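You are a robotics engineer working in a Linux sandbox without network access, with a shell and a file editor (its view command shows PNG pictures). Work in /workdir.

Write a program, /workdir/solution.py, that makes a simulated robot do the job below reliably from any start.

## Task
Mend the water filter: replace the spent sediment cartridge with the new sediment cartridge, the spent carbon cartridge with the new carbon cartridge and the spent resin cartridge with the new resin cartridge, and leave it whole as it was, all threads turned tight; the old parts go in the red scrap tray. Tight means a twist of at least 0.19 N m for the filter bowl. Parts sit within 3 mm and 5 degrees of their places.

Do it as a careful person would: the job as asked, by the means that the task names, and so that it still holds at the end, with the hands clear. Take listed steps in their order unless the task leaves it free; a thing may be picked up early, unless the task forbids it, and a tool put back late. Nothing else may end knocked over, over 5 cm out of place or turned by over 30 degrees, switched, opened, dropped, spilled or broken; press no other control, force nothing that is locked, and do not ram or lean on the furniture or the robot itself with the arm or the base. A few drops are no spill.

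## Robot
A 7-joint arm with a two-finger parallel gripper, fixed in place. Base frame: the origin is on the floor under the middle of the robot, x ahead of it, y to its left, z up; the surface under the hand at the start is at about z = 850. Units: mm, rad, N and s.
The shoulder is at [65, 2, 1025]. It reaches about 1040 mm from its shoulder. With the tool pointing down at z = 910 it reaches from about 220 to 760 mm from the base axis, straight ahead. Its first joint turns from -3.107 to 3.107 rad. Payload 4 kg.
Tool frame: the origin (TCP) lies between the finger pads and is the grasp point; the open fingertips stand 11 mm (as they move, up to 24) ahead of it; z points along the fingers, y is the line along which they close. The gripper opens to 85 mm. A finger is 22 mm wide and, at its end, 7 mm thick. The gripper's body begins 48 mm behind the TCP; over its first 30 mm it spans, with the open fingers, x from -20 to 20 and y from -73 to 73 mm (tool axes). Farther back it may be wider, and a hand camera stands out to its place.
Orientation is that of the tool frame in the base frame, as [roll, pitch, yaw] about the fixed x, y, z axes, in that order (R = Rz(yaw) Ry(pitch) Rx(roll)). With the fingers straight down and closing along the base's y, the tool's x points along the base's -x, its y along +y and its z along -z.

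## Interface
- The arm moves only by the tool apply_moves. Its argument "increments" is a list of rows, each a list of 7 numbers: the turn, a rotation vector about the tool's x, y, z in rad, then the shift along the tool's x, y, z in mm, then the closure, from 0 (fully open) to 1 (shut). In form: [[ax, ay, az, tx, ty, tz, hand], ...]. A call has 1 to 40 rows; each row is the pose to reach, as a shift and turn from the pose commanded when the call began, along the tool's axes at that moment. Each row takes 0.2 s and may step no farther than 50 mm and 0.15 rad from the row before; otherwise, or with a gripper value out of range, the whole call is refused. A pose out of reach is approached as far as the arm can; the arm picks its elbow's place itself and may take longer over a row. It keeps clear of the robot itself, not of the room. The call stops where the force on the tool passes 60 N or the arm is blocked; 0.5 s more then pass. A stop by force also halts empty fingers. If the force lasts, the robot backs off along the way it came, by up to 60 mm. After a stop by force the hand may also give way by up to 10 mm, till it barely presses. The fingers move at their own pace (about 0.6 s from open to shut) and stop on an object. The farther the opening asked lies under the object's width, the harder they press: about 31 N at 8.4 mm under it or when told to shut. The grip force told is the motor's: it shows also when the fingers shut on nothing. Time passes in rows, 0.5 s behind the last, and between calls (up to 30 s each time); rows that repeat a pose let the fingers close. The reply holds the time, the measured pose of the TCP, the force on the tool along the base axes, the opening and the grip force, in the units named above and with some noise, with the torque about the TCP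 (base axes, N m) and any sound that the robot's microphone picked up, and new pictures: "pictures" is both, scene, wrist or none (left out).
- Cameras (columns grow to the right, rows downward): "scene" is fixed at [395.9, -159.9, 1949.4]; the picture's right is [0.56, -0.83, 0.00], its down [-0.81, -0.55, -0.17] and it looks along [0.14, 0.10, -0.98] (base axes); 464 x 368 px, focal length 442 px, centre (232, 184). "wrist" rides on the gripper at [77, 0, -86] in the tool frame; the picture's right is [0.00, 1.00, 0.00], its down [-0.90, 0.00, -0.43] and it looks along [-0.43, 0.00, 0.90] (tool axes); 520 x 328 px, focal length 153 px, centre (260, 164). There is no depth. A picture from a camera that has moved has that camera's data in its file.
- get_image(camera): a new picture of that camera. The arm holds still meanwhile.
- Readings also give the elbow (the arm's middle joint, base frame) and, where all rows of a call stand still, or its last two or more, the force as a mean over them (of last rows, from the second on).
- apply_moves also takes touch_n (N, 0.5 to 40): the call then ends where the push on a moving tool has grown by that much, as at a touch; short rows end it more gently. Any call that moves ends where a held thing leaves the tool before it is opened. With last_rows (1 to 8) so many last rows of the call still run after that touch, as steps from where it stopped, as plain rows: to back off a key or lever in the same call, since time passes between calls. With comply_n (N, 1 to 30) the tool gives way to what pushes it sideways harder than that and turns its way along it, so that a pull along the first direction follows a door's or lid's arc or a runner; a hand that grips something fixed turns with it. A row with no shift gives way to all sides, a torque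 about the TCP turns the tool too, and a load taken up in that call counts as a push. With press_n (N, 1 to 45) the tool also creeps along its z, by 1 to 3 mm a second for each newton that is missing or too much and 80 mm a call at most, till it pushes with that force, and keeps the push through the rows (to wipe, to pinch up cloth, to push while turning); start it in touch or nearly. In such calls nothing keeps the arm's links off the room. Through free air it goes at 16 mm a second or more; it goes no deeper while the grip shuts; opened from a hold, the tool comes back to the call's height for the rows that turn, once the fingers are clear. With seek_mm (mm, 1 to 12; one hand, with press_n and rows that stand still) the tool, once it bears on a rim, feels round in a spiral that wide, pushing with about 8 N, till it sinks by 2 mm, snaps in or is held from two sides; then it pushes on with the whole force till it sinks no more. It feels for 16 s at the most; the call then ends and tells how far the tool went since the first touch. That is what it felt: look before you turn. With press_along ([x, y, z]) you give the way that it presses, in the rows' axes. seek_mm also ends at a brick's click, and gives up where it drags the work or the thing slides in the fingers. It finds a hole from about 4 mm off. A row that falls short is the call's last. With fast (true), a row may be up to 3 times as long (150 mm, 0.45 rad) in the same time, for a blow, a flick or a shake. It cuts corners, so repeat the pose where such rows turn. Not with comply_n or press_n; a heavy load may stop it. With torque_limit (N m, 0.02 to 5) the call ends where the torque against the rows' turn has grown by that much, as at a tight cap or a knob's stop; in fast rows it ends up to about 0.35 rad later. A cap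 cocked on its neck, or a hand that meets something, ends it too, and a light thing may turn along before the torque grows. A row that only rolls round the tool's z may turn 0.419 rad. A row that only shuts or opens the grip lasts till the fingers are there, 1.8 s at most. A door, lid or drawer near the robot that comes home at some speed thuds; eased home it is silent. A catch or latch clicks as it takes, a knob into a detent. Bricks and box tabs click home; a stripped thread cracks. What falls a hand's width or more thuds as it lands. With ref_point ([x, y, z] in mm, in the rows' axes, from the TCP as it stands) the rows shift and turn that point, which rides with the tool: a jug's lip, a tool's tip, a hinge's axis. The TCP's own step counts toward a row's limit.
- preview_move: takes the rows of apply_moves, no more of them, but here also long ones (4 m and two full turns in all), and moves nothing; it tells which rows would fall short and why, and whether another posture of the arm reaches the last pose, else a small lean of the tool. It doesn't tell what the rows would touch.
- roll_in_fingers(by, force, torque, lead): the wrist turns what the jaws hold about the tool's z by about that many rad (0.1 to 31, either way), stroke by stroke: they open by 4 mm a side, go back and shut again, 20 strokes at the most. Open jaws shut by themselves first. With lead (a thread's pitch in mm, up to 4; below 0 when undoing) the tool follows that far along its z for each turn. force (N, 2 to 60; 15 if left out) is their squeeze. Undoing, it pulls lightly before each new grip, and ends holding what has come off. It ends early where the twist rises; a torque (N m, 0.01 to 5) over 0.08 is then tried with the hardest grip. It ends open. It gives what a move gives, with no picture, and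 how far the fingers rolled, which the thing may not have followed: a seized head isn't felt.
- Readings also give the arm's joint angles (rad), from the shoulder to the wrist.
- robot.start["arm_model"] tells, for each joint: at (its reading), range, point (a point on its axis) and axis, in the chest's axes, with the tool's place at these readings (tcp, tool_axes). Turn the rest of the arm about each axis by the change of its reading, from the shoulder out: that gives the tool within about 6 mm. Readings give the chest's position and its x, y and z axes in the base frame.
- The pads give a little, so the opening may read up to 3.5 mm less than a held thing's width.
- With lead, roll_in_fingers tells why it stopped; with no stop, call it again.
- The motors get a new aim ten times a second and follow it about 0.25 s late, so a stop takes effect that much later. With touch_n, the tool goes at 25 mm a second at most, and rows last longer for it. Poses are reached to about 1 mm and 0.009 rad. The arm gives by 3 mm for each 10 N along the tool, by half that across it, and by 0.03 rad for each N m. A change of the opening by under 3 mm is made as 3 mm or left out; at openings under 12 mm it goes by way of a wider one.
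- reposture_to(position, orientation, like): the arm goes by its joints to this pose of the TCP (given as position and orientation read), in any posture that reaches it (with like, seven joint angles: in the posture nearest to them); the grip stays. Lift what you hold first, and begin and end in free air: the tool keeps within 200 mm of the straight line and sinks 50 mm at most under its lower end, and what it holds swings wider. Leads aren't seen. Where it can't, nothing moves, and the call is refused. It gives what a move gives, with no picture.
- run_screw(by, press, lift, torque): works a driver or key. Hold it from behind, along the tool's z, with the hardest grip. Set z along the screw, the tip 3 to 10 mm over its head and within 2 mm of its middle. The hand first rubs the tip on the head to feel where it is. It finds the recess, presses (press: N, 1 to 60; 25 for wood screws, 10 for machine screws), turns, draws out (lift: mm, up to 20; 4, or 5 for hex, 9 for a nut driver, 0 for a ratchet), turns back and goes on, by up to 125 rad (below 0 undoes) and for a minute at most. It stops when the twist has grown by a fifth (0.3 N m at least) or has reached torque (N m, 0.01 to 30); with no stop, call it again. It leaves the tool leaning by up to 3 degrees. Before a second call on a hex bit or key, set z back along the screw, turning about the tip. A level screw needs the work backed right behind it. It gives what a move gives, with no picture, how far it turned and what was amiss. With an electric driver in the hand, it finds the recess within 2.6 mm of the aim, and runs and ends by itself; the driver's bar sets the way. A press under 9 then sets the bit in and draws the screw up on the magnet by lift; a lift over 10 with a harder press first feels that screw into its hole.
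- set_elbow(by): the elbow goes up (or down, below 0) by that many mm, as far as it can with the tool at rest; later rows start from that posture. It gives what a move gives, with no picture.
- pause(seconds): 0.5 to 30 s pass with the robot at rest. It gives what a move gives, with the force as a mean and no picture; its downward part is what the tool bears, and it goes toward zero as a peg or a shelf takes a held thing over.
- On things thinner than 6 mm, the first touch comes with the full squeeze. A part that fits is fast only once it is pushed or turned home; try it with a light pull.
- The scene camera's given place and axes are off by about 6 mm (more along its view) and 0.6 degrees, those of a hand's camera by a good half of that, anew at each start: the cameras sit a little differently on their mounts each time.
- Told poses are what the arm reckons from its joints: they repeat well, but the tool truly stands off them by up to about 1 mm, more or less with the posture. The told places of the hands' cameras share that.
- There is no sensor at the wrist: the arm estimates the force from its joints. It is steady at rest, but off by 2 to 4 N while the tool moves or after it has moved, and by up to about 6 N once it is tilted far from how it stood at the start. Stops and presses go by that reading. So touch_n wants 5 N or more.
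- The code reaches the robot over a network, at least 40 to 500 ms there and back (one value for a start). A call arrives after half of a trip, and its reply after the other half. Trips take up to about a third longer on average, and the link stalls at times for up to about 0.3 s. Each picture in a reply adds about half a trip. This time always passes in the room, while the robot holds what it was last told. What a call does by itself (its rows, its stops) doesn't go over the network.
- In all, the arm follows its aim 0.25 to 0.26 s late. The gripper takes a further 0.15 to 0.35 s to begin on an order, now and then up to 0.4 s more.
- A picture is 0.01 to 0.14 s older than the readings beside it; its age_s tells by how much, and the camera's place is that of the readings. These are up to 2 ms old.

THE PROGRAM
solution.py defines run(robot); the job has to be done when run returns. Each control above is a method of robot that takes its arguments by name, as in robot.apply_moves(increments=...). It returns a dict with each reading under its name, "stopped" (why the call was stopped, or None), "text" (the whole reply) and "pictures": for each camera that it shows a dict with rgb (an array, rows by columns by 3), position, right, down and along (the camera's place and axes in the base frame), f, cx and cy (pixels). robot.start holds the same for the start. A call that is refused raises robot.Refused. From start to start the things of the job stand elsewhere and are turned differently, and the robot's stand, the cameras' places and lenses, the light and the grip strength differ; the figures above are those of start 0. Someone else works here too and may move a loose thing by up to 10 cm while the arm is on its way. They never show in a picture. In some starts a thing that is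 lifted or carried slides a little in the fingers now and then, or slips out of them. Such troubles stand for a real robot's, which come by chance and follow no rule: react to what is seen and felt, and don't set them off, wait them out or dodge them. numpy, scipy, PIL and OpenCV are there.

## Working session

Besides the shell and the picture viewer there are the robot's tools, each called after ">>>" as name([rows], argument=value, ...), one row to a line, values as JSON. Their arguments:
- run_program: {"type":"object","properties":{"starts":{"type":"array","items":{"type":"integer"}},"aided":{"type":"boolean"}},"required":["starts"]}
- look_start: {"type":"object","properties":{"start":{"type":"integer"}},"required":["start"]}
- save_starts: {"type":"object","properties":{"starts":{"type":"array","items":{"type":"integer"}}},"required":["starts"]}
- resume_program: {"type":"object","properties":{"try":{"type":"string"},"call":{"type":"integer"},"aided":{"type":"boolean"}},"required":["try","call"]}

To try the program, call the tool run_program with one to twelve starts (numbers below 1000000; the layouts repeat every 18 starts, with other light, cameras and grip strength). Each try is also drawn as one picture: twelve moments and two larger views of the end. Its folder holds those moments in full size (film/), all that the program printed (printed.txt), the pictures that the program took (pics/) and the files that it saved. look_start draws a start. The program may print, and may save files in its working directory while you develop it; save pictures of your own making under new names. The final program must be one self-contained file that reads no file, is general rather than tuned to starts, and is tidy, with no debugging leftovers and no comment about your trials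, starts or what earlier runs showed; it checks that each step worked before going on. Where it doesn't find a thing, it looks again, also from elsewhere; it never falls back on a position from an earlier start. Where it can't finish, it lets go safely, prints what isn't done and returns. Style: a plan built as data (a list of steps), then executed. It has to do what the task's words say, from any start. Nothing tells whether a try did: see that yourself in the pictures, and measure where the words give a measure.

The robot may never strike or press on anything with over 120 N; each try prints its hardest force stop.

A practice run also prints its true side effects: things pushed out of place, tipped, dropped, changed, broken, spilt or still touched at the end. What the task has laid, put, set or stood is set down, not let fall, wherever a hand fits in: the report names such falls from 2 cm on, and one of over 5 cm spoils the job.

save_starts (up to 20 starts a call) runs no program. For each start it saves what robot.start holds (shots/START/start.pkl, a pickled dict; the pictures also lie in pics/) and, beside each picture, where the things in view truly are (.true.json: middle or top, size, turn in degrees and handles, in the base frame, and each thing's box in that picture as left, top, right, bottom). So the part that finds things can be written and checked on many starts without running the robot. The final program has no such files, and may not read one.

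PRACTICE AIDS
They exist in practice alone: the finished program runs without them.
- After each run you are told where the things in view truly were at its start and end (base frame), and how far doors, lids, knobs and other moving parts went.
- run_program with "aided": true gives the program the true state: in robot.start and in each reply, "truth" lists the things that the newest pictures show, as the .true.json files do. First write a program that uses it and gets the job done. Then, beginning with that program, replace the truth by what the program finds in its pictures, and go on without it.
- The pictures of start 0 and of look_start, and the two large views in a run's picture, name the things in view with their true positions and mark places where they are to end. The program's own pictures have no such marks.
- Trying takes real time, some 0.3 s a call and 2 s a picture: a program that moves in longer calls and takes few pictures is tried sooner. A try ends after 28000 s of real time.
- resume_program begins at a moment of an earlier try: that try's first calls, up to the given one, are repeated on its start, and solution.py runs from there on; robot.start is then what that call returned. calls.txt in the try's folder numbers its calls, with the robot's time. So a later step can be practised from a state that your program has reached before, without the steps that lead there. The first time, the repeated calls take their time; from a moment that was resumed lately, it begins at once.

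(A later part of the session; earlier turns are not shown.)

```bash
cd /workdir && cat src/head0.py src/motion.py; cat src/trace.py; cat build.py
```

```text
"""Mends the water filter: each of its three spent cartridges is replaced with a new one.

The steady bar is lifted off and laid aside. Then, station by station, the bowl is unscrewed and
stood on the bench, the spent cartridge goes into the red scrap tray, the new one is seated, and
the bowl is put back and screwed tight. The bar goes back on last.

Parts are found by fitting their shapes to the pictures. Each is looked at again before it is
gripped, while it is held and after it is let go; one that was moved or has fallen is sought anew.

Units are mm, rad and N; places are in the robot's base frame.
"""

import pickle
from dataclasses import dataclass, field

import cv2
import numpy as np
from scipy.spatial.transform import Rotation

FULL_OPEN = 85.0
BENCH = 850.0       # height of the bench top
# ----------------------------------------------------------------------------
# The arm
# ----------------------------------------------------------------------------

TIPS = np.array([0.0, 0.0, 24.0])   # the fingertips, in tool axes
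SPARE = 14.0                        # stretch that the arm keeps in hand where it can


class Mishap(Exception):
    """Something went wrong; the step may be tried again."""


class Dropped(Mishap):
    """The held part has left the fingers."""


def split_turn(R):
    """An orientation as a heading, and a tilt from straight down that rides with the heading."""
    axis = np.cross(-UP, R[:, 2])
    tilt = unit(axis) * np.arctan2(norm(axis), -R[2, 2])
    heading = bearing(turn(-tilt) @ R[:, 0])
    return heading, turn(-heading * UP) @ tilt


class Arm:
    """Moves in base coordinates, on top of the robot's relative rows."""

    def __init__(self, robot):
        self.robot = robot
        model = robot.start["arm_model"]
        joints = np.array(model["point"])
        self.shoulder = np.array(robot.start["chest position"]) + point(joints[0], joints[1][2])
        self.upper = norm(joints[3] - joints[1])
        self.fore = norm(joints[5] - joints[3])
        self.hand_length = norm(np.array(model["tcp"]) - joints[5])
        self.bend_limit = model["range"][5][1] - 0.15
        self.closure = 0.0
        self.load_width = None
        self.note(robot.start)

    def note(self, reply):
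        """Takes in a reply and returns why the call was stopped."""
        self.reply = reply
        self.pose = Pose(np.array(reply["position"], float),
                         Rotation.from_euler("xyz", reply["orientation"]).as_matrix())
        self.joints = np.array(reply["joint angles"], float)
        self.opening = reply["opening"]
        self.load = -reply["contact_force"][2]
        stopped = reply["stopped"] or ""
        trace("arm", self)
        if self.load_width and ("left the tool" in stopped or self.opening < self.load_width - 8):
            self.load_width = None
            raise Dropped("it slipped out of the fingers")
        return stopped

    # What the arm can reach, with its elbow up

    def azimuth(self, p):
        return bearing(p - self.shoulder)

    def radius(self, p):
        return norm((p - self.shoulder)[..., :2])

    def around(self, azimuth, radius, z):
        return point(self.shoulder + radius * direction(azimuth), z)

    def wrist(self, hand):
        return hand.p - self.hand_length * hand.axis

    def spare(self, hand):
        return self.upper + self.fore - norm(self.wrist(hand) - self.shoulder)

    def wrist_angles(self, hand):
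        """The last three joints: the forearm's roll, the wrist's bend and the hand's spin."""
        span = self.wrist(hand) - self.shoulder
        length, along = norm(span), unit(span)
        run = min((length ** 2 + self.upper ** 2 - self.fore ** 2) / (2 * length), self.upper)
        elbow = run * along + np.sqrt(self.upper ** 2 - run ** 2) * unit(UP - along[2] * along)
        forearm, side = unit(span - elbow), unit(np.cross(UP, span))
        hinge = unit(np.cross(forearm, hand.axis))
        return (np.arctan2(hand.axis @ side, hand.axis @ np.cross(side, forearm)),
                np.arccos(np.clip(forearm @ hand.axis, -1, 1)),
                np.arctan2(hand.R[:, 0] @ hinge, hand.R[:, 0] @ np.cross(hand.axis, hinge)))

    def reaches(self, hand, spare=SPARE):
        if self.spare(hand) < spare or self.radius(self.wrist(hand)) < 270:
            return False
        roll, bend, spin = self.wrist_angles(hand)
        return abs(roll) < 1.6 and 0.35 < bend < self.bend_limit and abs(spin) < 2.75

    def within_reach(self, hand, about=TIPS, spare=SPARE, overbend=0.0):
        """The pose, tipped toward the shoulder about a point of the tool as little as it takes."""
        pivot = hand.place(about)
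        axis = direction(self.azimuth(pivot) - np.pi / 2)
        for tip in np.arange(0, 1.2, 0.01):
            tipped = hand.turned(axis * tip, pivot)
            if self.spare(tipped) >= spare and self.overbend(tipped) <= overbend:
                break
        return tipped

    def overbend(self, hand):
        return max(self.wrist_angles(hand)[1] - self.bend_limit, 0)

    # Paths

    def leg(self, start, end, about, step, spin=None):
        """Poses that take the tool's point `about` straight from one pose to another.

        Given the hand's present `spin`, they go round the shoulder instead, and the hand
        turns the way that its last joint allows.
        """
        if self.spare(end) < 2 or self.overbend(end) > 0.06:
            end = self.within_reach(end, about)
        a, b = start.place(about), end.place(about)
        (heading, tilt0), (heading1, tilt1) = split_turn(start.R), split_turn(end.R)
        swing, sweep = wrap(heading1 - heading), wrap(self.azimuth(b) - self.azimuth(a))
        if spin is not None:
            free = self.wrist_angles(end)[2] - spin + sweep
            swing = free + wrap(swing - free)
        spares = np.minimum([self.spare(start), self.spare(end)], SPARE) - 0.5
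        overbends = np.array([self.overbend(start), self.overbend(end)]) + 0.005

        def between(s):
            spot = a + s * (b - a)
            if spin is not None:
                radius = self.radius(a) + s * (self.radius(b) - self.radius(a))
                spot = self.around(self.azimuth(a) + s * sweep, radius, spot[2])
            R = turn((heading + s * swing) * UP) @ turn(tilt0 + s * (tilt1 - tilt0)) @ orient(0)
            return self.within_reach(Pose(spot - R @ about, R), about, spares @ [1 - s, s], overbends @ [1 - s, s])

        count = int(max(np.ceil(norm(b - a) / step), np.ceil(abs(swing) / 0.13), 1))
        while count < 300:
            poses = [start] + [between(s) for s in np.arange(1, count + 1) / count]
            if all(norm(p.p - q.p) < 44 and norm(rotvec(p.R.T @ q.R)) < 0.135 for p, q in zip(poses, poses[1:])):
                return poses[1:]
            count += 1 + count // 5
        raise Mishap("there is no smooth way there")

    def follow(self, poses, **options):
        while poses:
            rows = []
            for pose in poses[:40]:
                relative = self.pose.inverse() @ pose
                if norm(rotvec(relative.R)) > 2.0:
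                    break
                rows.append([float(v) for v in (*rotvec(relative.R), *relative.p, self.closure)])
            poses = poses[len(rows):]
            stopped = self.note(self.robot.apply_moves(increments=rows, **options))
            if stopped:
                return stopped
        return ""

    def glide(self, poses, about, tolerance=3.0):
        """Follows poses through free air, and corrects what is left of the way."""
        target = poses[-1]
        for _ in range(4):
            stopped = self.follow(poses + [target])
            if stopped:
                raise Mishap("the arm was " + stopped)
            miss = norm((target.place(about) - self.pose.place(about)) * [1, 1, 0.4])
            if miss < tolerance and norm(rotvec(target.R.T @ self.pose.R)) < 0.012 + 0.006 * tolerance:
                return
            poses = self.leg(self.pose, target, about, 20)
        if miss > 6:
            raise Mishap("the arm falls short of its aim")

    def move(self, target, about=TIPS, step=25.0, tolerance=3.0):
        self.glide(self.leg(self.pose, target, about, step), about, tolerance)

    def travel(self, target, about=TIPS, floor=BENCH + 180):
        """Up till the tool's point `about` is at `floor`, round the shoulder, and down."""
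        def raised(hand):
            return hand.shifted(max(floor - hand.place(about)[2], 0) * UP)

        step = 32.0 if self.load_width else 42.0
        poses = self.leg(self.pose, raised(self.pose), about, step)
        spin = self.joints[6] + wrap(self.wrist_angles(poses[-1])[2] - self.joints[6])
        poses += self.leg(poses[-1], raised(target), about, step, spin)
        self.glide(poses + self.leg(poses[-1], target, about, 25.0), about)

    def feel(self, target, about=TIPS, step=3.0):
        """Moves slowly toward a pose; returns whether something was touched on the way."""
        return bool(self.follow(self.leg(self.pose, target, about, step), touch_n=8))

    def press_down(self, force, by=np.zeros(3), **options):
        """Bears down with a force, standing still or sliding along."""
        poses = [self.pose.shifted(s * by) for s in np.linspace(0, 1, 4 + int(norm(by) / 3))]
        self.follow(poses, press_n=force, press_along=[float(v) for v in -self.pose.R[2]], **options)

    def twist(self, angle, pull=0.0):
        """Turns the hand about its own axis, pulling back along it with a light force."""
        rows = int(np.ceil(abs(angle) / 0.145))
        poses = [self.pose @ Pose(np.zeros(3), turn(angle * (k + 1) / rows * UP)) for k in range(rows)]
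        return self.follow(poses, torque_limit=0.8, **({"press_n": pull, "press_along": [0, 0, -1]} if pull else {}))

    def set_opening(self, opening):
        """The fingers go to this opening during the next move."""
        self.load_width = None
        self.closure = float(np.clip(1 - opening / FULL_OPEN, 0, 1))

    def open_to(self, opening):
        self.set_opening(opening)
        self.follow([self.pose])

    def roll(self, **options):
        self.load_width = None
        stopped = self.note(self.robot.roll_in_fingers(**options))
        self.set_opening(self.opening)
        return stopped

    def raise_elbow(self):
        if abs(self.joints[2]) > 0.45:
            self.note(self.robot.set_elbow(by=150))

    def settle_posture(self, hand):
        """Goes by the joints to the elbow-up posture, in which the hand can spin both ways."""
        like = [self.azimuth(hand.p), 0.4, 0.0, 1.1, 0.0, 1.6, self.wrist_angles(hand)[2]]
        self.note(self.robot.reposture_to(
            position=[float(v) for v in hand.p],
            orientation=[float(v) for v in Rotation.from_matrix(hand.R).as_euler("xyz")],
            like=[float(v) for v in like]))

    def hand_blocks(self):
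        return [self.pose.place(block) for block in finger_blocks(self.opening)]

    def arm_blocks(self):
        cube = lattice((-1, 1), (-1, 1), (-1, 1))
        joints = [point(self.shoulder, BENCH - 100), self.shoulder, np.array(self.reply["elbow"]),
                  self.wrist(self.pose), self.pose.place([0, 0, -110])]
        links = [np.vstack([a + 52 * cube, b + 52 * cube]) for a, b in zip(joints, joints[1:])]
        return links + [self.pose.place(CAMERA_BLOCK)] + self.hand_blocks()


CAMERA_BLOCK = lattice((40, 66, 92), (-45, -15, 15, 45), (-110, -74))


def finger_blocks(opening):
    """Convex blocks, in tool axes, that cover the fingers and the front of the gripper's body."""
    half = opening / 2
    tip = 25 - 13 * min(opening / FULL_OPEN, 1) ** 2.5
    blocks = [lattice((-19, 19), (-45, 45), (-75, -48))]
    for side in (-1, 1):
        knuckle = lattice((-16, 16), side * np.array([half - 3, half + 26]), (tip - 52, tip - 36))
        blocks.append(lattice((-12, 12), side * (half + np.array([-0.5, 4, 9])), (tip - 40, tip)))
        blocks.append(np.vstack([knuckle, lattice((-15, 15), side * np.array([half + 2, half + 12]), tip - 20)]))
        blocks.append(np.vstack([knuckle, lattice((-22, 22), side * np.array([5, half + 36]), -75)]))
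    return blocks


def hand_points(opening):
    """Points on the outside of the hand and wrist, in tool axes."""
    ring = 46 * direction(np.arange(8) * np.pi / 4)
    return np.vstack(finger_blocks(opening) + [CAMERA_BLOCK] + [ring - z * UP for z in range(90, 331, 40)])
_LOG=open('log.txt','w'); _T={}; _N=[0]
def _f(v,n=1): return '['+' '.join('%.*f'%(n,x) for x in np.ravel(v))+']'
def _P(p): return 'None' if p is None else _f(p.p)+(' h%.1f'%np.degrees(p.heading) if p.axis[2]>.9999 else ' ax'+_f(p.axis,3))
def _err(name,shape,pose):
    name='filter bowl' if 'bowl' in name else name
    ts=[t for t in _T.get('truth',[]) if t['name']==name and 'centre' in t]
    if not ts: return ''
    m=pose.place(shape.height/2*UP); t=min(ts,key=lambda t:norm(m-t['centre']))
    return ' ERR'+_f(m-t['centre'])+' tilt%s'%t['tilt']
def trace(what,*a):
    w=lambda *s: (print('%6.1f'%_T.get('clock',0),what,*s,file=_LOG),_LOG.flush())
    if what=='arm':
        arm=a[0]; r=arm.reply; _T['clock']=r['clock']
        if r is _T.get('last'): return
        _T['last']=r; _N[0]+=1
        heard=[l for l in r['text'].split('\n') if 'heard' in l or 'sound' in l or 'since the first' in l or 'short' in l]
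        if not r.get('pictures'): w('#%d'%(_N[0]-1),_f(arm.pose.p),'z'+_f(arm.pose.axis,2),'o%.1f'%arm.opening,'F'+_f(r['contact_force'],0),'M%.2f'%r['moment'][2],'q'+_f(arm.joints,2),(r['stopped'] or '')[:110],r.get('fingers rolled',''),*[h[:200] for h in heard])
    elif what=='view':
        if a[2].get('truth'):
            _T['truth']=a[2]['truth']; was=_T.setdefault('was',{})
            for t in a[2]['truth']:
                if 'centre' not in t or t['name']=='filter bowl': continue
                c=np.array(t['centre']); o=was.get(t['name'])
                if t['name']==_T.get('held'): was.pop(t['name'],0); continue
                if o is not None and norm(c-o)>(4 if 'cartridge' in t['name'] or 'filter' in t['name'] or 'bar' in t['name'] else 1.5): w('MOVED',t['name'],_f(o,0),_f(c-o,0),t.get('tilt')); o=None
                if o is None: was[t['name']]=c
        _N[0]+=1; _T['pic']=_T.get('pic',0)+1; w('#%d'%(_N[0]-1),a[1],'pic',_T['pic'])
    elif what=='step': w('=====',a[1].title,'@%d'%(_N[0]-1)); _save(*a)
    elif what=='hold':
        j,b,e=a; _T['held']=j.held.name; _T.get('was',{}).pop(j.held.name,0); w(j.held.name,'%.2f %d'%(b.support,b.count),'chg',_f(j.held.pose.p-e.p),'hold',_P(j.hold),_err(j.held.name,j.held.shape,j.held.pose))
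    elif what=='filter': w('%.2f %d'%(a[1].support,a[1].count),_P(a[1].pose),'chg',_f(a[1].pose.p-a[0].filter.p),[_f(a[1].pose.p[:2]-t['centre'][:2]) for t in _T.get('truth',[]) if t['name']=='water filter base'])
    elif what=='tray': w(a[0] and '%.2f %d %s'%(a[0].support,a[0].count,_P(a[0].pose)))
    elif what=='mishap': w(a[0]); _T['held']=None
    elif what=='measure': _T['held']=None; w(a[1].name,'%.2f %d'%(a[2].support,a[2].count),_P(a[2].pose),_err(a[1].name,a[1].shape,a[2].pose))
    elif what=='sightings': w(a[1].name,*['| %.2f/%.2f %s%s'%(m,f.support,_f(middle_of(a[1].shape,f.pose),0),'' if f.pose.axis[2]>.995 else _f(f.pose.axis,1)) for m,f in sorted(a[2],key=lambda r:-r[0])[:3]],'TRUE',[(t['centre'],t['tilt']) for t in _T.get('truth',[]) if t['name']==a[1].name or (t['name']=='filter bowl' and 'bowl' in a[1].name and t['centre'][2]<940)])
    elif what=='grasp': w(a[1].name,'%.0f'%a[2][0],_P(a[2][1]),None if a[2][1] is None else _f(a[0].arm.wrist_angles(a[2][1]),2))
    elif what=='place': w(a[1].name,_P(a[2]),type(a[3]).__name__)
    elif what=='lower': w(a[1].name,_f(a[1].pose.p-a[2].p),a[3])
    elif what=='calibrate': w('%.2f %d'%(a[1].support,a[1].count),_P(a[1].pose),'MOUNT',_f(a[1].mount,4),_err('steady bar',BAR,a[1].pose))
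    else: w(*a)

_run=run
def run(robot):
    import traceback
    try: _run(robot)
    except Exception:
        print(traceback.format_exc()[-700:].replace('~','').replace('^',''))

import io as _io
class _Pk(pickle.Pickler):
    def persistent_id(self,o):
        if isinstance(o,type) and globals().get(o.__name__) is o and o.__module__==Pose.__module__: return o.__name__
        if o is _T.get('robot'): return 'ROBOT'
        if o is BOWL: return 'BOWL'
        if o is BAR: return 'BAR'
class _Up(pickle.Unpickler):
    def persistent_load(self,n): return _T['robot'] if n=='ROBOT' else globals()[n]
def _save(job,step):
    _T['robot']=job.arm.robot
    rec,rep=job.eyes.recent,job.arm.reply; job.eyes.recent=[]; job.arm.reply=None
    with open('state_%d.pkl'%(_N[0]-1),'wb') as f: _Pk(f).dump((job,step.title,_T.get('truth')))
    job.eyes.recent,job.arm.reply=rec,rep
"""build.py | build.py final | build.py [resume RUN:CALL[:NSTEPS] ...] [extra pieces]"""
import sys,re,base64
args=sys.argv[1:]
names=['head0','geom','view','shapes','motion','eyes','parts','goals','job']
src='\n\n\n'.join(open(f'src/{n}.py').read().strip('\n') for n in names)+'\n'
if 'final' in args:
    src=re.sub(r'^ *trace\(.*\)\n','',src,flags=re.M).replace('import pickle\n','')
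else:
    src+='\n\n'+open('src/trace.py').read()
    if args[:1]==['resume']:
        cases=[]
        for a in [a for a in args if ':' in a]:
            run,call,n=(a.split(':')+['1'])[:3]
            clock=[float(l.split()[1]) for l in open(f'runs/{run}/calls.txt') if l.split()[0]==call][0]
            cases.append((clock,int(call),int(n),base64.b64encode(open(f'runs/{run}/state_{call}.pkl','rb').read())))
        src+=f'''
def _run(robot):
    import base64
    _,call,n,blob=min({cases!r},key=lambda c:abs(c[0]-robot.start['clock']))
    _T['robot']=robot; _N[0]=call+1
    job,title,_T['truth']=_Up(_io.BytesIO(base64.b64decode(blob))).load()
    for p in job.parts: p.pulls=[]; p.bumps=getattr(p,'bumps',[]); p.size=p.__dict__.get('size') or p.__dict__['width']
    job.arm.note(robot.pause(seconds=0.5))
    if job.held and not job.arm.load_width: job.recover(Dropped('x'))
    else: job.rise(); job.eyes.survey()
    plan=build_plan(); k=[s.title for s in plan].index(title)
    for step in plan[k:k+n]:
        if not execute(job,Step(step.title,step.action,step.arguments,3),robot): print('FAILED',step.title); break
'''
        args=[a for a in args[1:] if ':' not in a]
    for extra in args: src+='\n\n'+open(f'src/{extra}.py').read()
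open('solution.py','w').write(src); compile(src,'solution.py','exec'); print(len(src.split('\n')),'lines')
```

```bash
cd /workdir && grep -n "STROKE\|THREAD_\|^TIGHT\|^SEAT\|^PITCH\|FILTER_BASE" src/*.py | grep -v job.py; cat src/goals.py | sed -n 1,150p; ls runs | head -100 | tr '\n' ' '; ls *.md *.txt 2>/dev/null
```

```text
src/exp1.py:7:    print(arm.roll(by=24, force=30, lead=THREAD_LEAD, torque=0.35), arm.reply['moment'], base())
src/goals.py:149:        return stands(part.pose) and norm(off.p[:2]) < 2.5 and -THREAD_RUN < off.p[2] < 4 and askew < 0.04
src/parts.py:9:PITCH = 82.0            # from one station of the filter to the next
src/parts.py:10:SEAT = BENCH + 36       # height of the base's top, on which cartridges and bowls sit
src/parts.py:11:THREAD_RUN = 7.4        # how much higher a bowl sits before it is screwed down
src/parts.py:12:THREAD_LEAD = 3.0
src/parts.py:13:TIGHT = 0.5             # N m
src/parts.py:14:STROKE = 3.0            # how far the hand turns a bowl with one grip
src/parts.py:24:FILTER_BASE = [Block(272, 96, SEAT - BENCH, "white"), Block(300, 24, SEAT - BENCH, "white")]
# ----------------------------------------------------------------------------
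# Where parts are put
#
# places() offers poses as (pose, cost); review() checks one in a picture taken from above it
# and returns it corrected, or None; holds() tells whether the part is there.
# ----------------------------------------------------------------------------

ANY_TWIST = np.arange(-2.4, 2.5, 0.4)


class Goal:
    twists = ANY_TWIST      # the hand's headings that will do, from straight away from the shoulder
    fitted = False          # whether the part has to be threaded onto something
    guided = 13.0           # from this far above its place, the part has to come straight down

    def __init__(self, job):
        self.job = job

    def lookout(self, part, place):
        """Where the part is held while its place is looked at."""
        return place


class OnBench(Goal):
    """Anywhere on bare wood, standing."""

    def spots(self, clutter, room):
        """Well separated places near the filter, the roomiest first."""
        cells = clutter.cells
        distance = norm((cells - self.job.filter.p)[..., :2])
        radius = self.job.arm.radius(cells)
        cost = 0.08 * distance + np.maximum(75 - room, 0) + 0.3 * np.maximum(380 - radius, 0)
        cost[(room < 8) | (distance > 320) | (radius < 310) | (radius > 650)] = np.inf
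        for _ in range(8):
            best = np.unravel_index(cost.argmin(), cost.shape)
            if np.isfinite(cost[best]):
                yield cells[best], cost[best]
                cost[norm(cells - cells[best]) < 40] = np.inf

    def places(self, part, clutter):
        if part.round:
            return [(upright(p), cost) for p, cost in self.spots(clutter, clutter.room - part.shape.radius)]
        # The bar goes where it leaves the best spot to the bowls.
        kept = [p for p, _ in self.spots(clutter, clutter.room - BOWL.radius)][:1]
        free = np.minimum.reduce([clutter.room] + [np.maximum(norm(clutter.cells - p) - 50, 0) for p in kept])
        places = []
        for swing in np.arange(-1.2, 1.3, 0.3):
            heading = self.job.filter.heading + swing
            room = np.min([sample(free.astype(np.float32), clutter.index(clutter.cells + x * direction(heading)))
                           + 0.2 * abs(x) for x in np.linspace(-100, 100, 7)], axis=0) - 32
            places += [(upright(p, heading), cost + 5 * abs(swing)) for p, cost in self.spots(clutter, room)]
        return sorted(places, key=lambda place: place[1])[:16]

    def review(self, part, place, view):
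        footprint = place.place(part.shape.hull()) * [1, 1, 0] + BENCH * UP
        middle = footprint.mean(axis=0)
        points = np.vstack([middle + share * (footprint - middle) for share in (0.2, 0.4, 0.6, 0.8, 1.0)])
        seen = view.sees(points).sum()
        return place if seen - view.shows("wood", points).sum() < 0.3 * seen + 2 else None

    def holds(self, part):
        return stands(part.pose) and part.pose.p[2] < BENCH + 9


class LaidOnBench(OnBench):
    """On its side on bare wood, turned so that it can be taken again and stood up."""

    def places(self, part, clutter):
        places = [(lying(part.shape, p, self.job.arm.azimuth(p) + twist), cost)
                  for p, cost in self.spots(clutter, clutter.room - part.shape.height / 2)
                  for twist in np.arange(-1.8, 1.9, 0.6)]
        return [(pose, cost + self.job.cost_to_stand_up(part, pose, clutter)) for pose, cost in places]


class TippedOnBench(OnBench):
    """On bare wood, leaning so far that the bar, which stood on its edge, settles on its face."""

    def places(self, part, clutter):
        edge = np.sign(part.pose.R[2, 1]) * np.pi / 2
        return [(resting(part.shape, pose.R @ turn([edge + tip, 0, 0])).shifted(point(pose.p, 0)), cost)
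                for pose, cost in super().places(part, clutter) for tip in (-0.7, 0.7)]


class InTray(Goal):
    """In the red scrap tray: standing, or lying if it has fallen over."""

    def places(self, part, clutter):
        tray, shape = self.job.tray.at_height(TRAY_FLOOR), part.shape
        axis = lattice(0, 0, np.linspace(0, shape.height, 5))
        taken = [p.pose.place(axis) for p in self.job.parts if p is not part and p.pose and self.holds(p)]
        if stands(part.pose):
            poses = [upright(tray.place(offset)) for offset in lattice((-66, 0, 66), (-22, 0, 22), 0)]
        else:
            poses = [lying(shape, tray.place([x, 0, 0]), tray.heading + side)
                     for x in (-56, -28, 0, 28, 56) for side in (-np.pi / 2, np.pi / 2)]
        places = []
        for pose in poses:
            middle = middle_of(shape, pose)
            gap = min([norm((pose.place(axis)[:, None] - other)[..., :2]).min() for other in taken] + [60])
            aside = abs(tray.inverse().place(middle)[0])
            if gap > 44:
                places.append((pose, 2 * (60 - gap) + 0.1 * self.job.arm.radius(middle) - 0.5 * aside))
        return places

    def review(self, part, place, view):
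        before = self.job.tray
        if not self.job.find_tray([view]):
            self.job.find_tray([self.job.eyes.look("scene")])
        return place if norm(self.job.tray.p - before.p) < 6 else None

    def holds(self, part):
        middle = self.job.tray.inverse().place(part.middle)
        return bool((abs(middle[:2]) < TRAY.half - 12).all()) and middle[2] < 58


class OnFilter(Goal):
    """At a station of the filter (the middle one, for the bar), with the part's foot at `height`."""
    twists, fitted = (0.0,), True

    def __init__(self, job, offset, height, guided, push):
        self.job, self.offset, self.height = job, offset, height
        self.guided = guided
        self.push = push    # the force that presses the part home

    def pose(self):
        return (self.job.filter @ Pose(np.array([self.offset, 0, 0]))).at_height(self.height)

    def places(self, part, clutter):
        return [(self.pose(), 0)]

    def lookout(self, part, place):
        middle = self.job.filter.p
        back = -direction(self.job.arm.azimuth(middle))
        if not part.round:
            back = place.R[:, 1] * np.sign(place.R[:, 1] @ back)
        return Pose(middle + (90 if part.round else 65) * back, place.R)

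    def review(self, part, place, view):
        before = self.pose()
        self.job.look_past_hand(view)
        after = self.pose()
        if norm(after.p - before.p) > 25:
            return None
        return place.turned(wrap(after.heading - before.heading) * UP, place.p).shifted(after.p - place.p)

    def holds(self, part):
        off = self.pose().inverse() @ part.pose
        askew = 0 if part.round else abs(np.sin(off.heading))
        return stands(part.pose) and norm(off.p[:2]) < 2.5 and -THREAD_RUN < off.p[2] < 4 and askew < 0.04
002_start0 003_start0 004_start0 005_start0 006_start0 007_start10 007_start12 007_start14 007_start16 007_start2 007_start7 008_start10 008_start12 008_start13 008_start16 008_start3 008_start4 008_start5 008_start7 009_start0 010_start0 011_start0 011_start12 011_start14 011_start3 012_start12 012_start14 012_start3 013_start0 013_start10 013_start12 013_start14 013_start3 014_start1 014_start11 014_start13 014_start15 014_start16 014_start2 014_start4 014_start5 014_start6 014_start7 014_start8 014_start9 015_start1 015_start12 015_start13 015_start17 015_start3 015_start5 015_start8 015_start9 016_start1 016_start12 016_start13 016_start17 016_start3 016_start5 016_start8 016_start9 017_start1 017_start13 017_start2 017_start22 017_start23 017_start24 017_start26 017_start27 017_start28 017_start29 017_start32 017_start7 018_start13 019_start13 020_start18 020_start20 020_start21 020_start25 020_start30 020_start33 020_start34 020_start40 020_start5 020_start8 021_start8 022_start34 023_start8 024_start25 025_start5 026_start21 027_start100 027_start101 027_start102 027_start103 027_start104 027_start105 027_start106 027_start107 027_start108 NOTES.md
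```

```bash
cd /workdir && ls runs/*/log.txt | tail -20; for r in $(ls -d runs/03[0-9]_* | tail -40); do [ -f $r/log.txt ] && echo $r; done | tail; cat src/eyes.py
```

```text
runs/017_start7/log.txt
runs/018_start13/log.txt
runs/019_start13/log.txt
runs/020_start18/log.txt
runs/020_start20/log.txt
runs/020_start21/log.txt
runs/020_start25/log.txt
runs/020_start30/log.txt
runs/020_start33/log.txt
runs/020_start34/log.txt
runs/020_start40/log.txt
runs/020_start5/log.txt
runs/020_start8/log.txt
runs/021_start8/log.txt
runs/022_start34/log.txt
runs/023_start8/log.txt
runs/024_start25/log.txt
runs/025_start5/log.txt
runs/026_start21/log.txt
runs/028_start102/log.txt
# ----------------------------------------------------------------------------
# The cameras, and a map of what stands on the bench
# ----------------------------------------------------------------------------

CLASH = 1000.0


class Eyes:
    def __init__(self, robot, arm):
        self.robot, self.arm = robot, arm
        self.gain = {"scene": np.ones(3), "wrist": np.ones(3)}
        self.mount = {"scene": np.zeros(6), "wrist": np.zeros(6)}
        self.recent = []

    def look(self, camera="wrist"):
        reply = self.robot.get_image(camera=camera)
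        picture = reply["pictures"][camera]
        gain = bench_gain(picture["rgb"])
        if gain is not None:
            self.gain[camera] = gain
        robot_blocks = self.arm.hand_blocks() if camera == "wrist" else self.arm.arm_blocks()
        view = View(picture, self.gain[camera], self.mount[camera], robot_blocks)
        trace("view", view, camera, reply)
        return view

    def survey(self):
        """Pictures of both cameras, which are kept for the map."""
        views = [self.look("wrist"), self.look("scene")]
        self.recent = self.recent[-4:] + views
        return views


class Clutter:
    """How high things stand on the bench. Space is empty where the wood shows through it."""

    CELL = 6.0
    FINE = 3    # known things are drawn this many times finer

    def __init__(self, views, centre):
        steps = np.arange(-900, 901, self.CELL)
        self.cells = lattice(centre[0] + steps, centre[1] + steps, BENCH).reshape(len(steps), len(steps), 3)
        self.tops = np.zeros(self.cells.shape[:2], np.float32)
        self.known = np.zeros((self.FINE * len(steps),) * 2, np.float32)
        standing = np.ones(self.tops.shape, bool)
        for ground, heights in (("wood", range(0, 36, 12)), ("wood or red", range(36, 260, 12))):
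            masks = [cv2.erode(cv2.medianBlur(view.colour(ground), 5), np.ones((5, 5))) for view in views]
            for height in heights:
                points = self.cells[standing] + height * UP
                shown = [sample(mask, view.project(points)) for mask, view in zip(masks, views)]
                standing[standing] = np.max(shown, axis=0) < 0.5
                self.tops[standing] = height + 6
        self.bare = self.tops == 0
        for view in views[-2:]:
            doubt = (view.sees(self.cells) > 0.9) & (view.shows("wood", self.cells) < 0.15)
            self.bare &= cv2.medianBlur(doubt.astype(np.uint8), 3) == 0

    def add(self, things):
        """Puts in known things, and works out the berth for tall things and the bare wood round each cell."""
        for shape, pose in things:
            self.known = np.maximum(self.known, self.heights_of(shape, pose, fine=self.FINE))
        disc = cv2.getStructuringElement(cv2.MORPH_ELLIPSE, (7, 7))
        self.berth = cv2.dilate((self.tops + 12) * (self.tops > 45), disc)
        free = self.bare & (self.known[::self.FINE, ::self.FINE] == 0)
        self.room = self.CELL * cv2.distanceTransform(free.astype(np.uint8), cv2.DIST_L2, 5)

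    def heights_of(self, shape, pose, margin=0.0, fine=1):
        corners = pose.place(shape.hull(margin))
        heights = np.zeros(np.multiply(fine, self.tops.shape), np.float32)
        outline = cv2.convexHull(np.rint(fine * self.index(corners)).astype(np.int32))
        return cv2.fillConvexPoly(heights, outline, float(corners[:, 2].max() - BENCH))

    def index(self, points):
        return (points - self.cells[0, 0])[..., 1::-1] / self.CELL

    def leave_out(self, shape, pose, margin):
        self.tops[self.heights_of(shape, pose, margin) > 0] = 0

    def depth(self, points):
        """How deep the points lie, all told, in what stands on the bench."""
        index, heights = self.index(points), np.maximum(points[..., 2] - BENCH, 3)
        seen = np.clip(sample(self.tops, index) - heights, 0, 30)
        near = np.clip(sample(self.berth, index) - heights, 0, 20)
        known = np.clip(sample(self.known, self.FINE * index) - heights, 0, 30)
        return (seen + 0.4 * near + 3 * known).sum(axis=-1)

    def intrusion(self, points):
        """The same, but a clash with a known thing counts far more."""
        known = sample(self.known, self.FINE * self.index(points))
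        return self.depth(points) + CLASH * (known > np.maximum(points[..., 2] - BENCH, 3)).any(axis=-1)
```

```bash
cd /workdir; ls runs | tail -n +100 | tr '\n' ' '
```

```text
027_start108 027_start109 027_start110 027_start111 028_start102 029_start102 030_start102 031_start102 032_start102 033_start102 034_start112 034_start113 034_start114 034_start115 034_start116 034_start117 034_start119 034_start120 034_start121 034_start122 034_start138 034_start156 035_start200 035_start201 035_start202 035_start203 035_start204 035_start205 035_start206 035_start207 035_start208 035_start209 035_start210 035_start211 036_start210 037_start210 038_start212 038_start213 038_start214 038_start215 038_start216 038_start217 038_start228 038_start246 038_start264 038_start282 038_start300 038_start318 039_start264 040_start264 040_start318 040_start336 040_start400 040_start401 040_start402 040_start403 040_start404 040_start405 040_start406 040_start407 040_start409 
```

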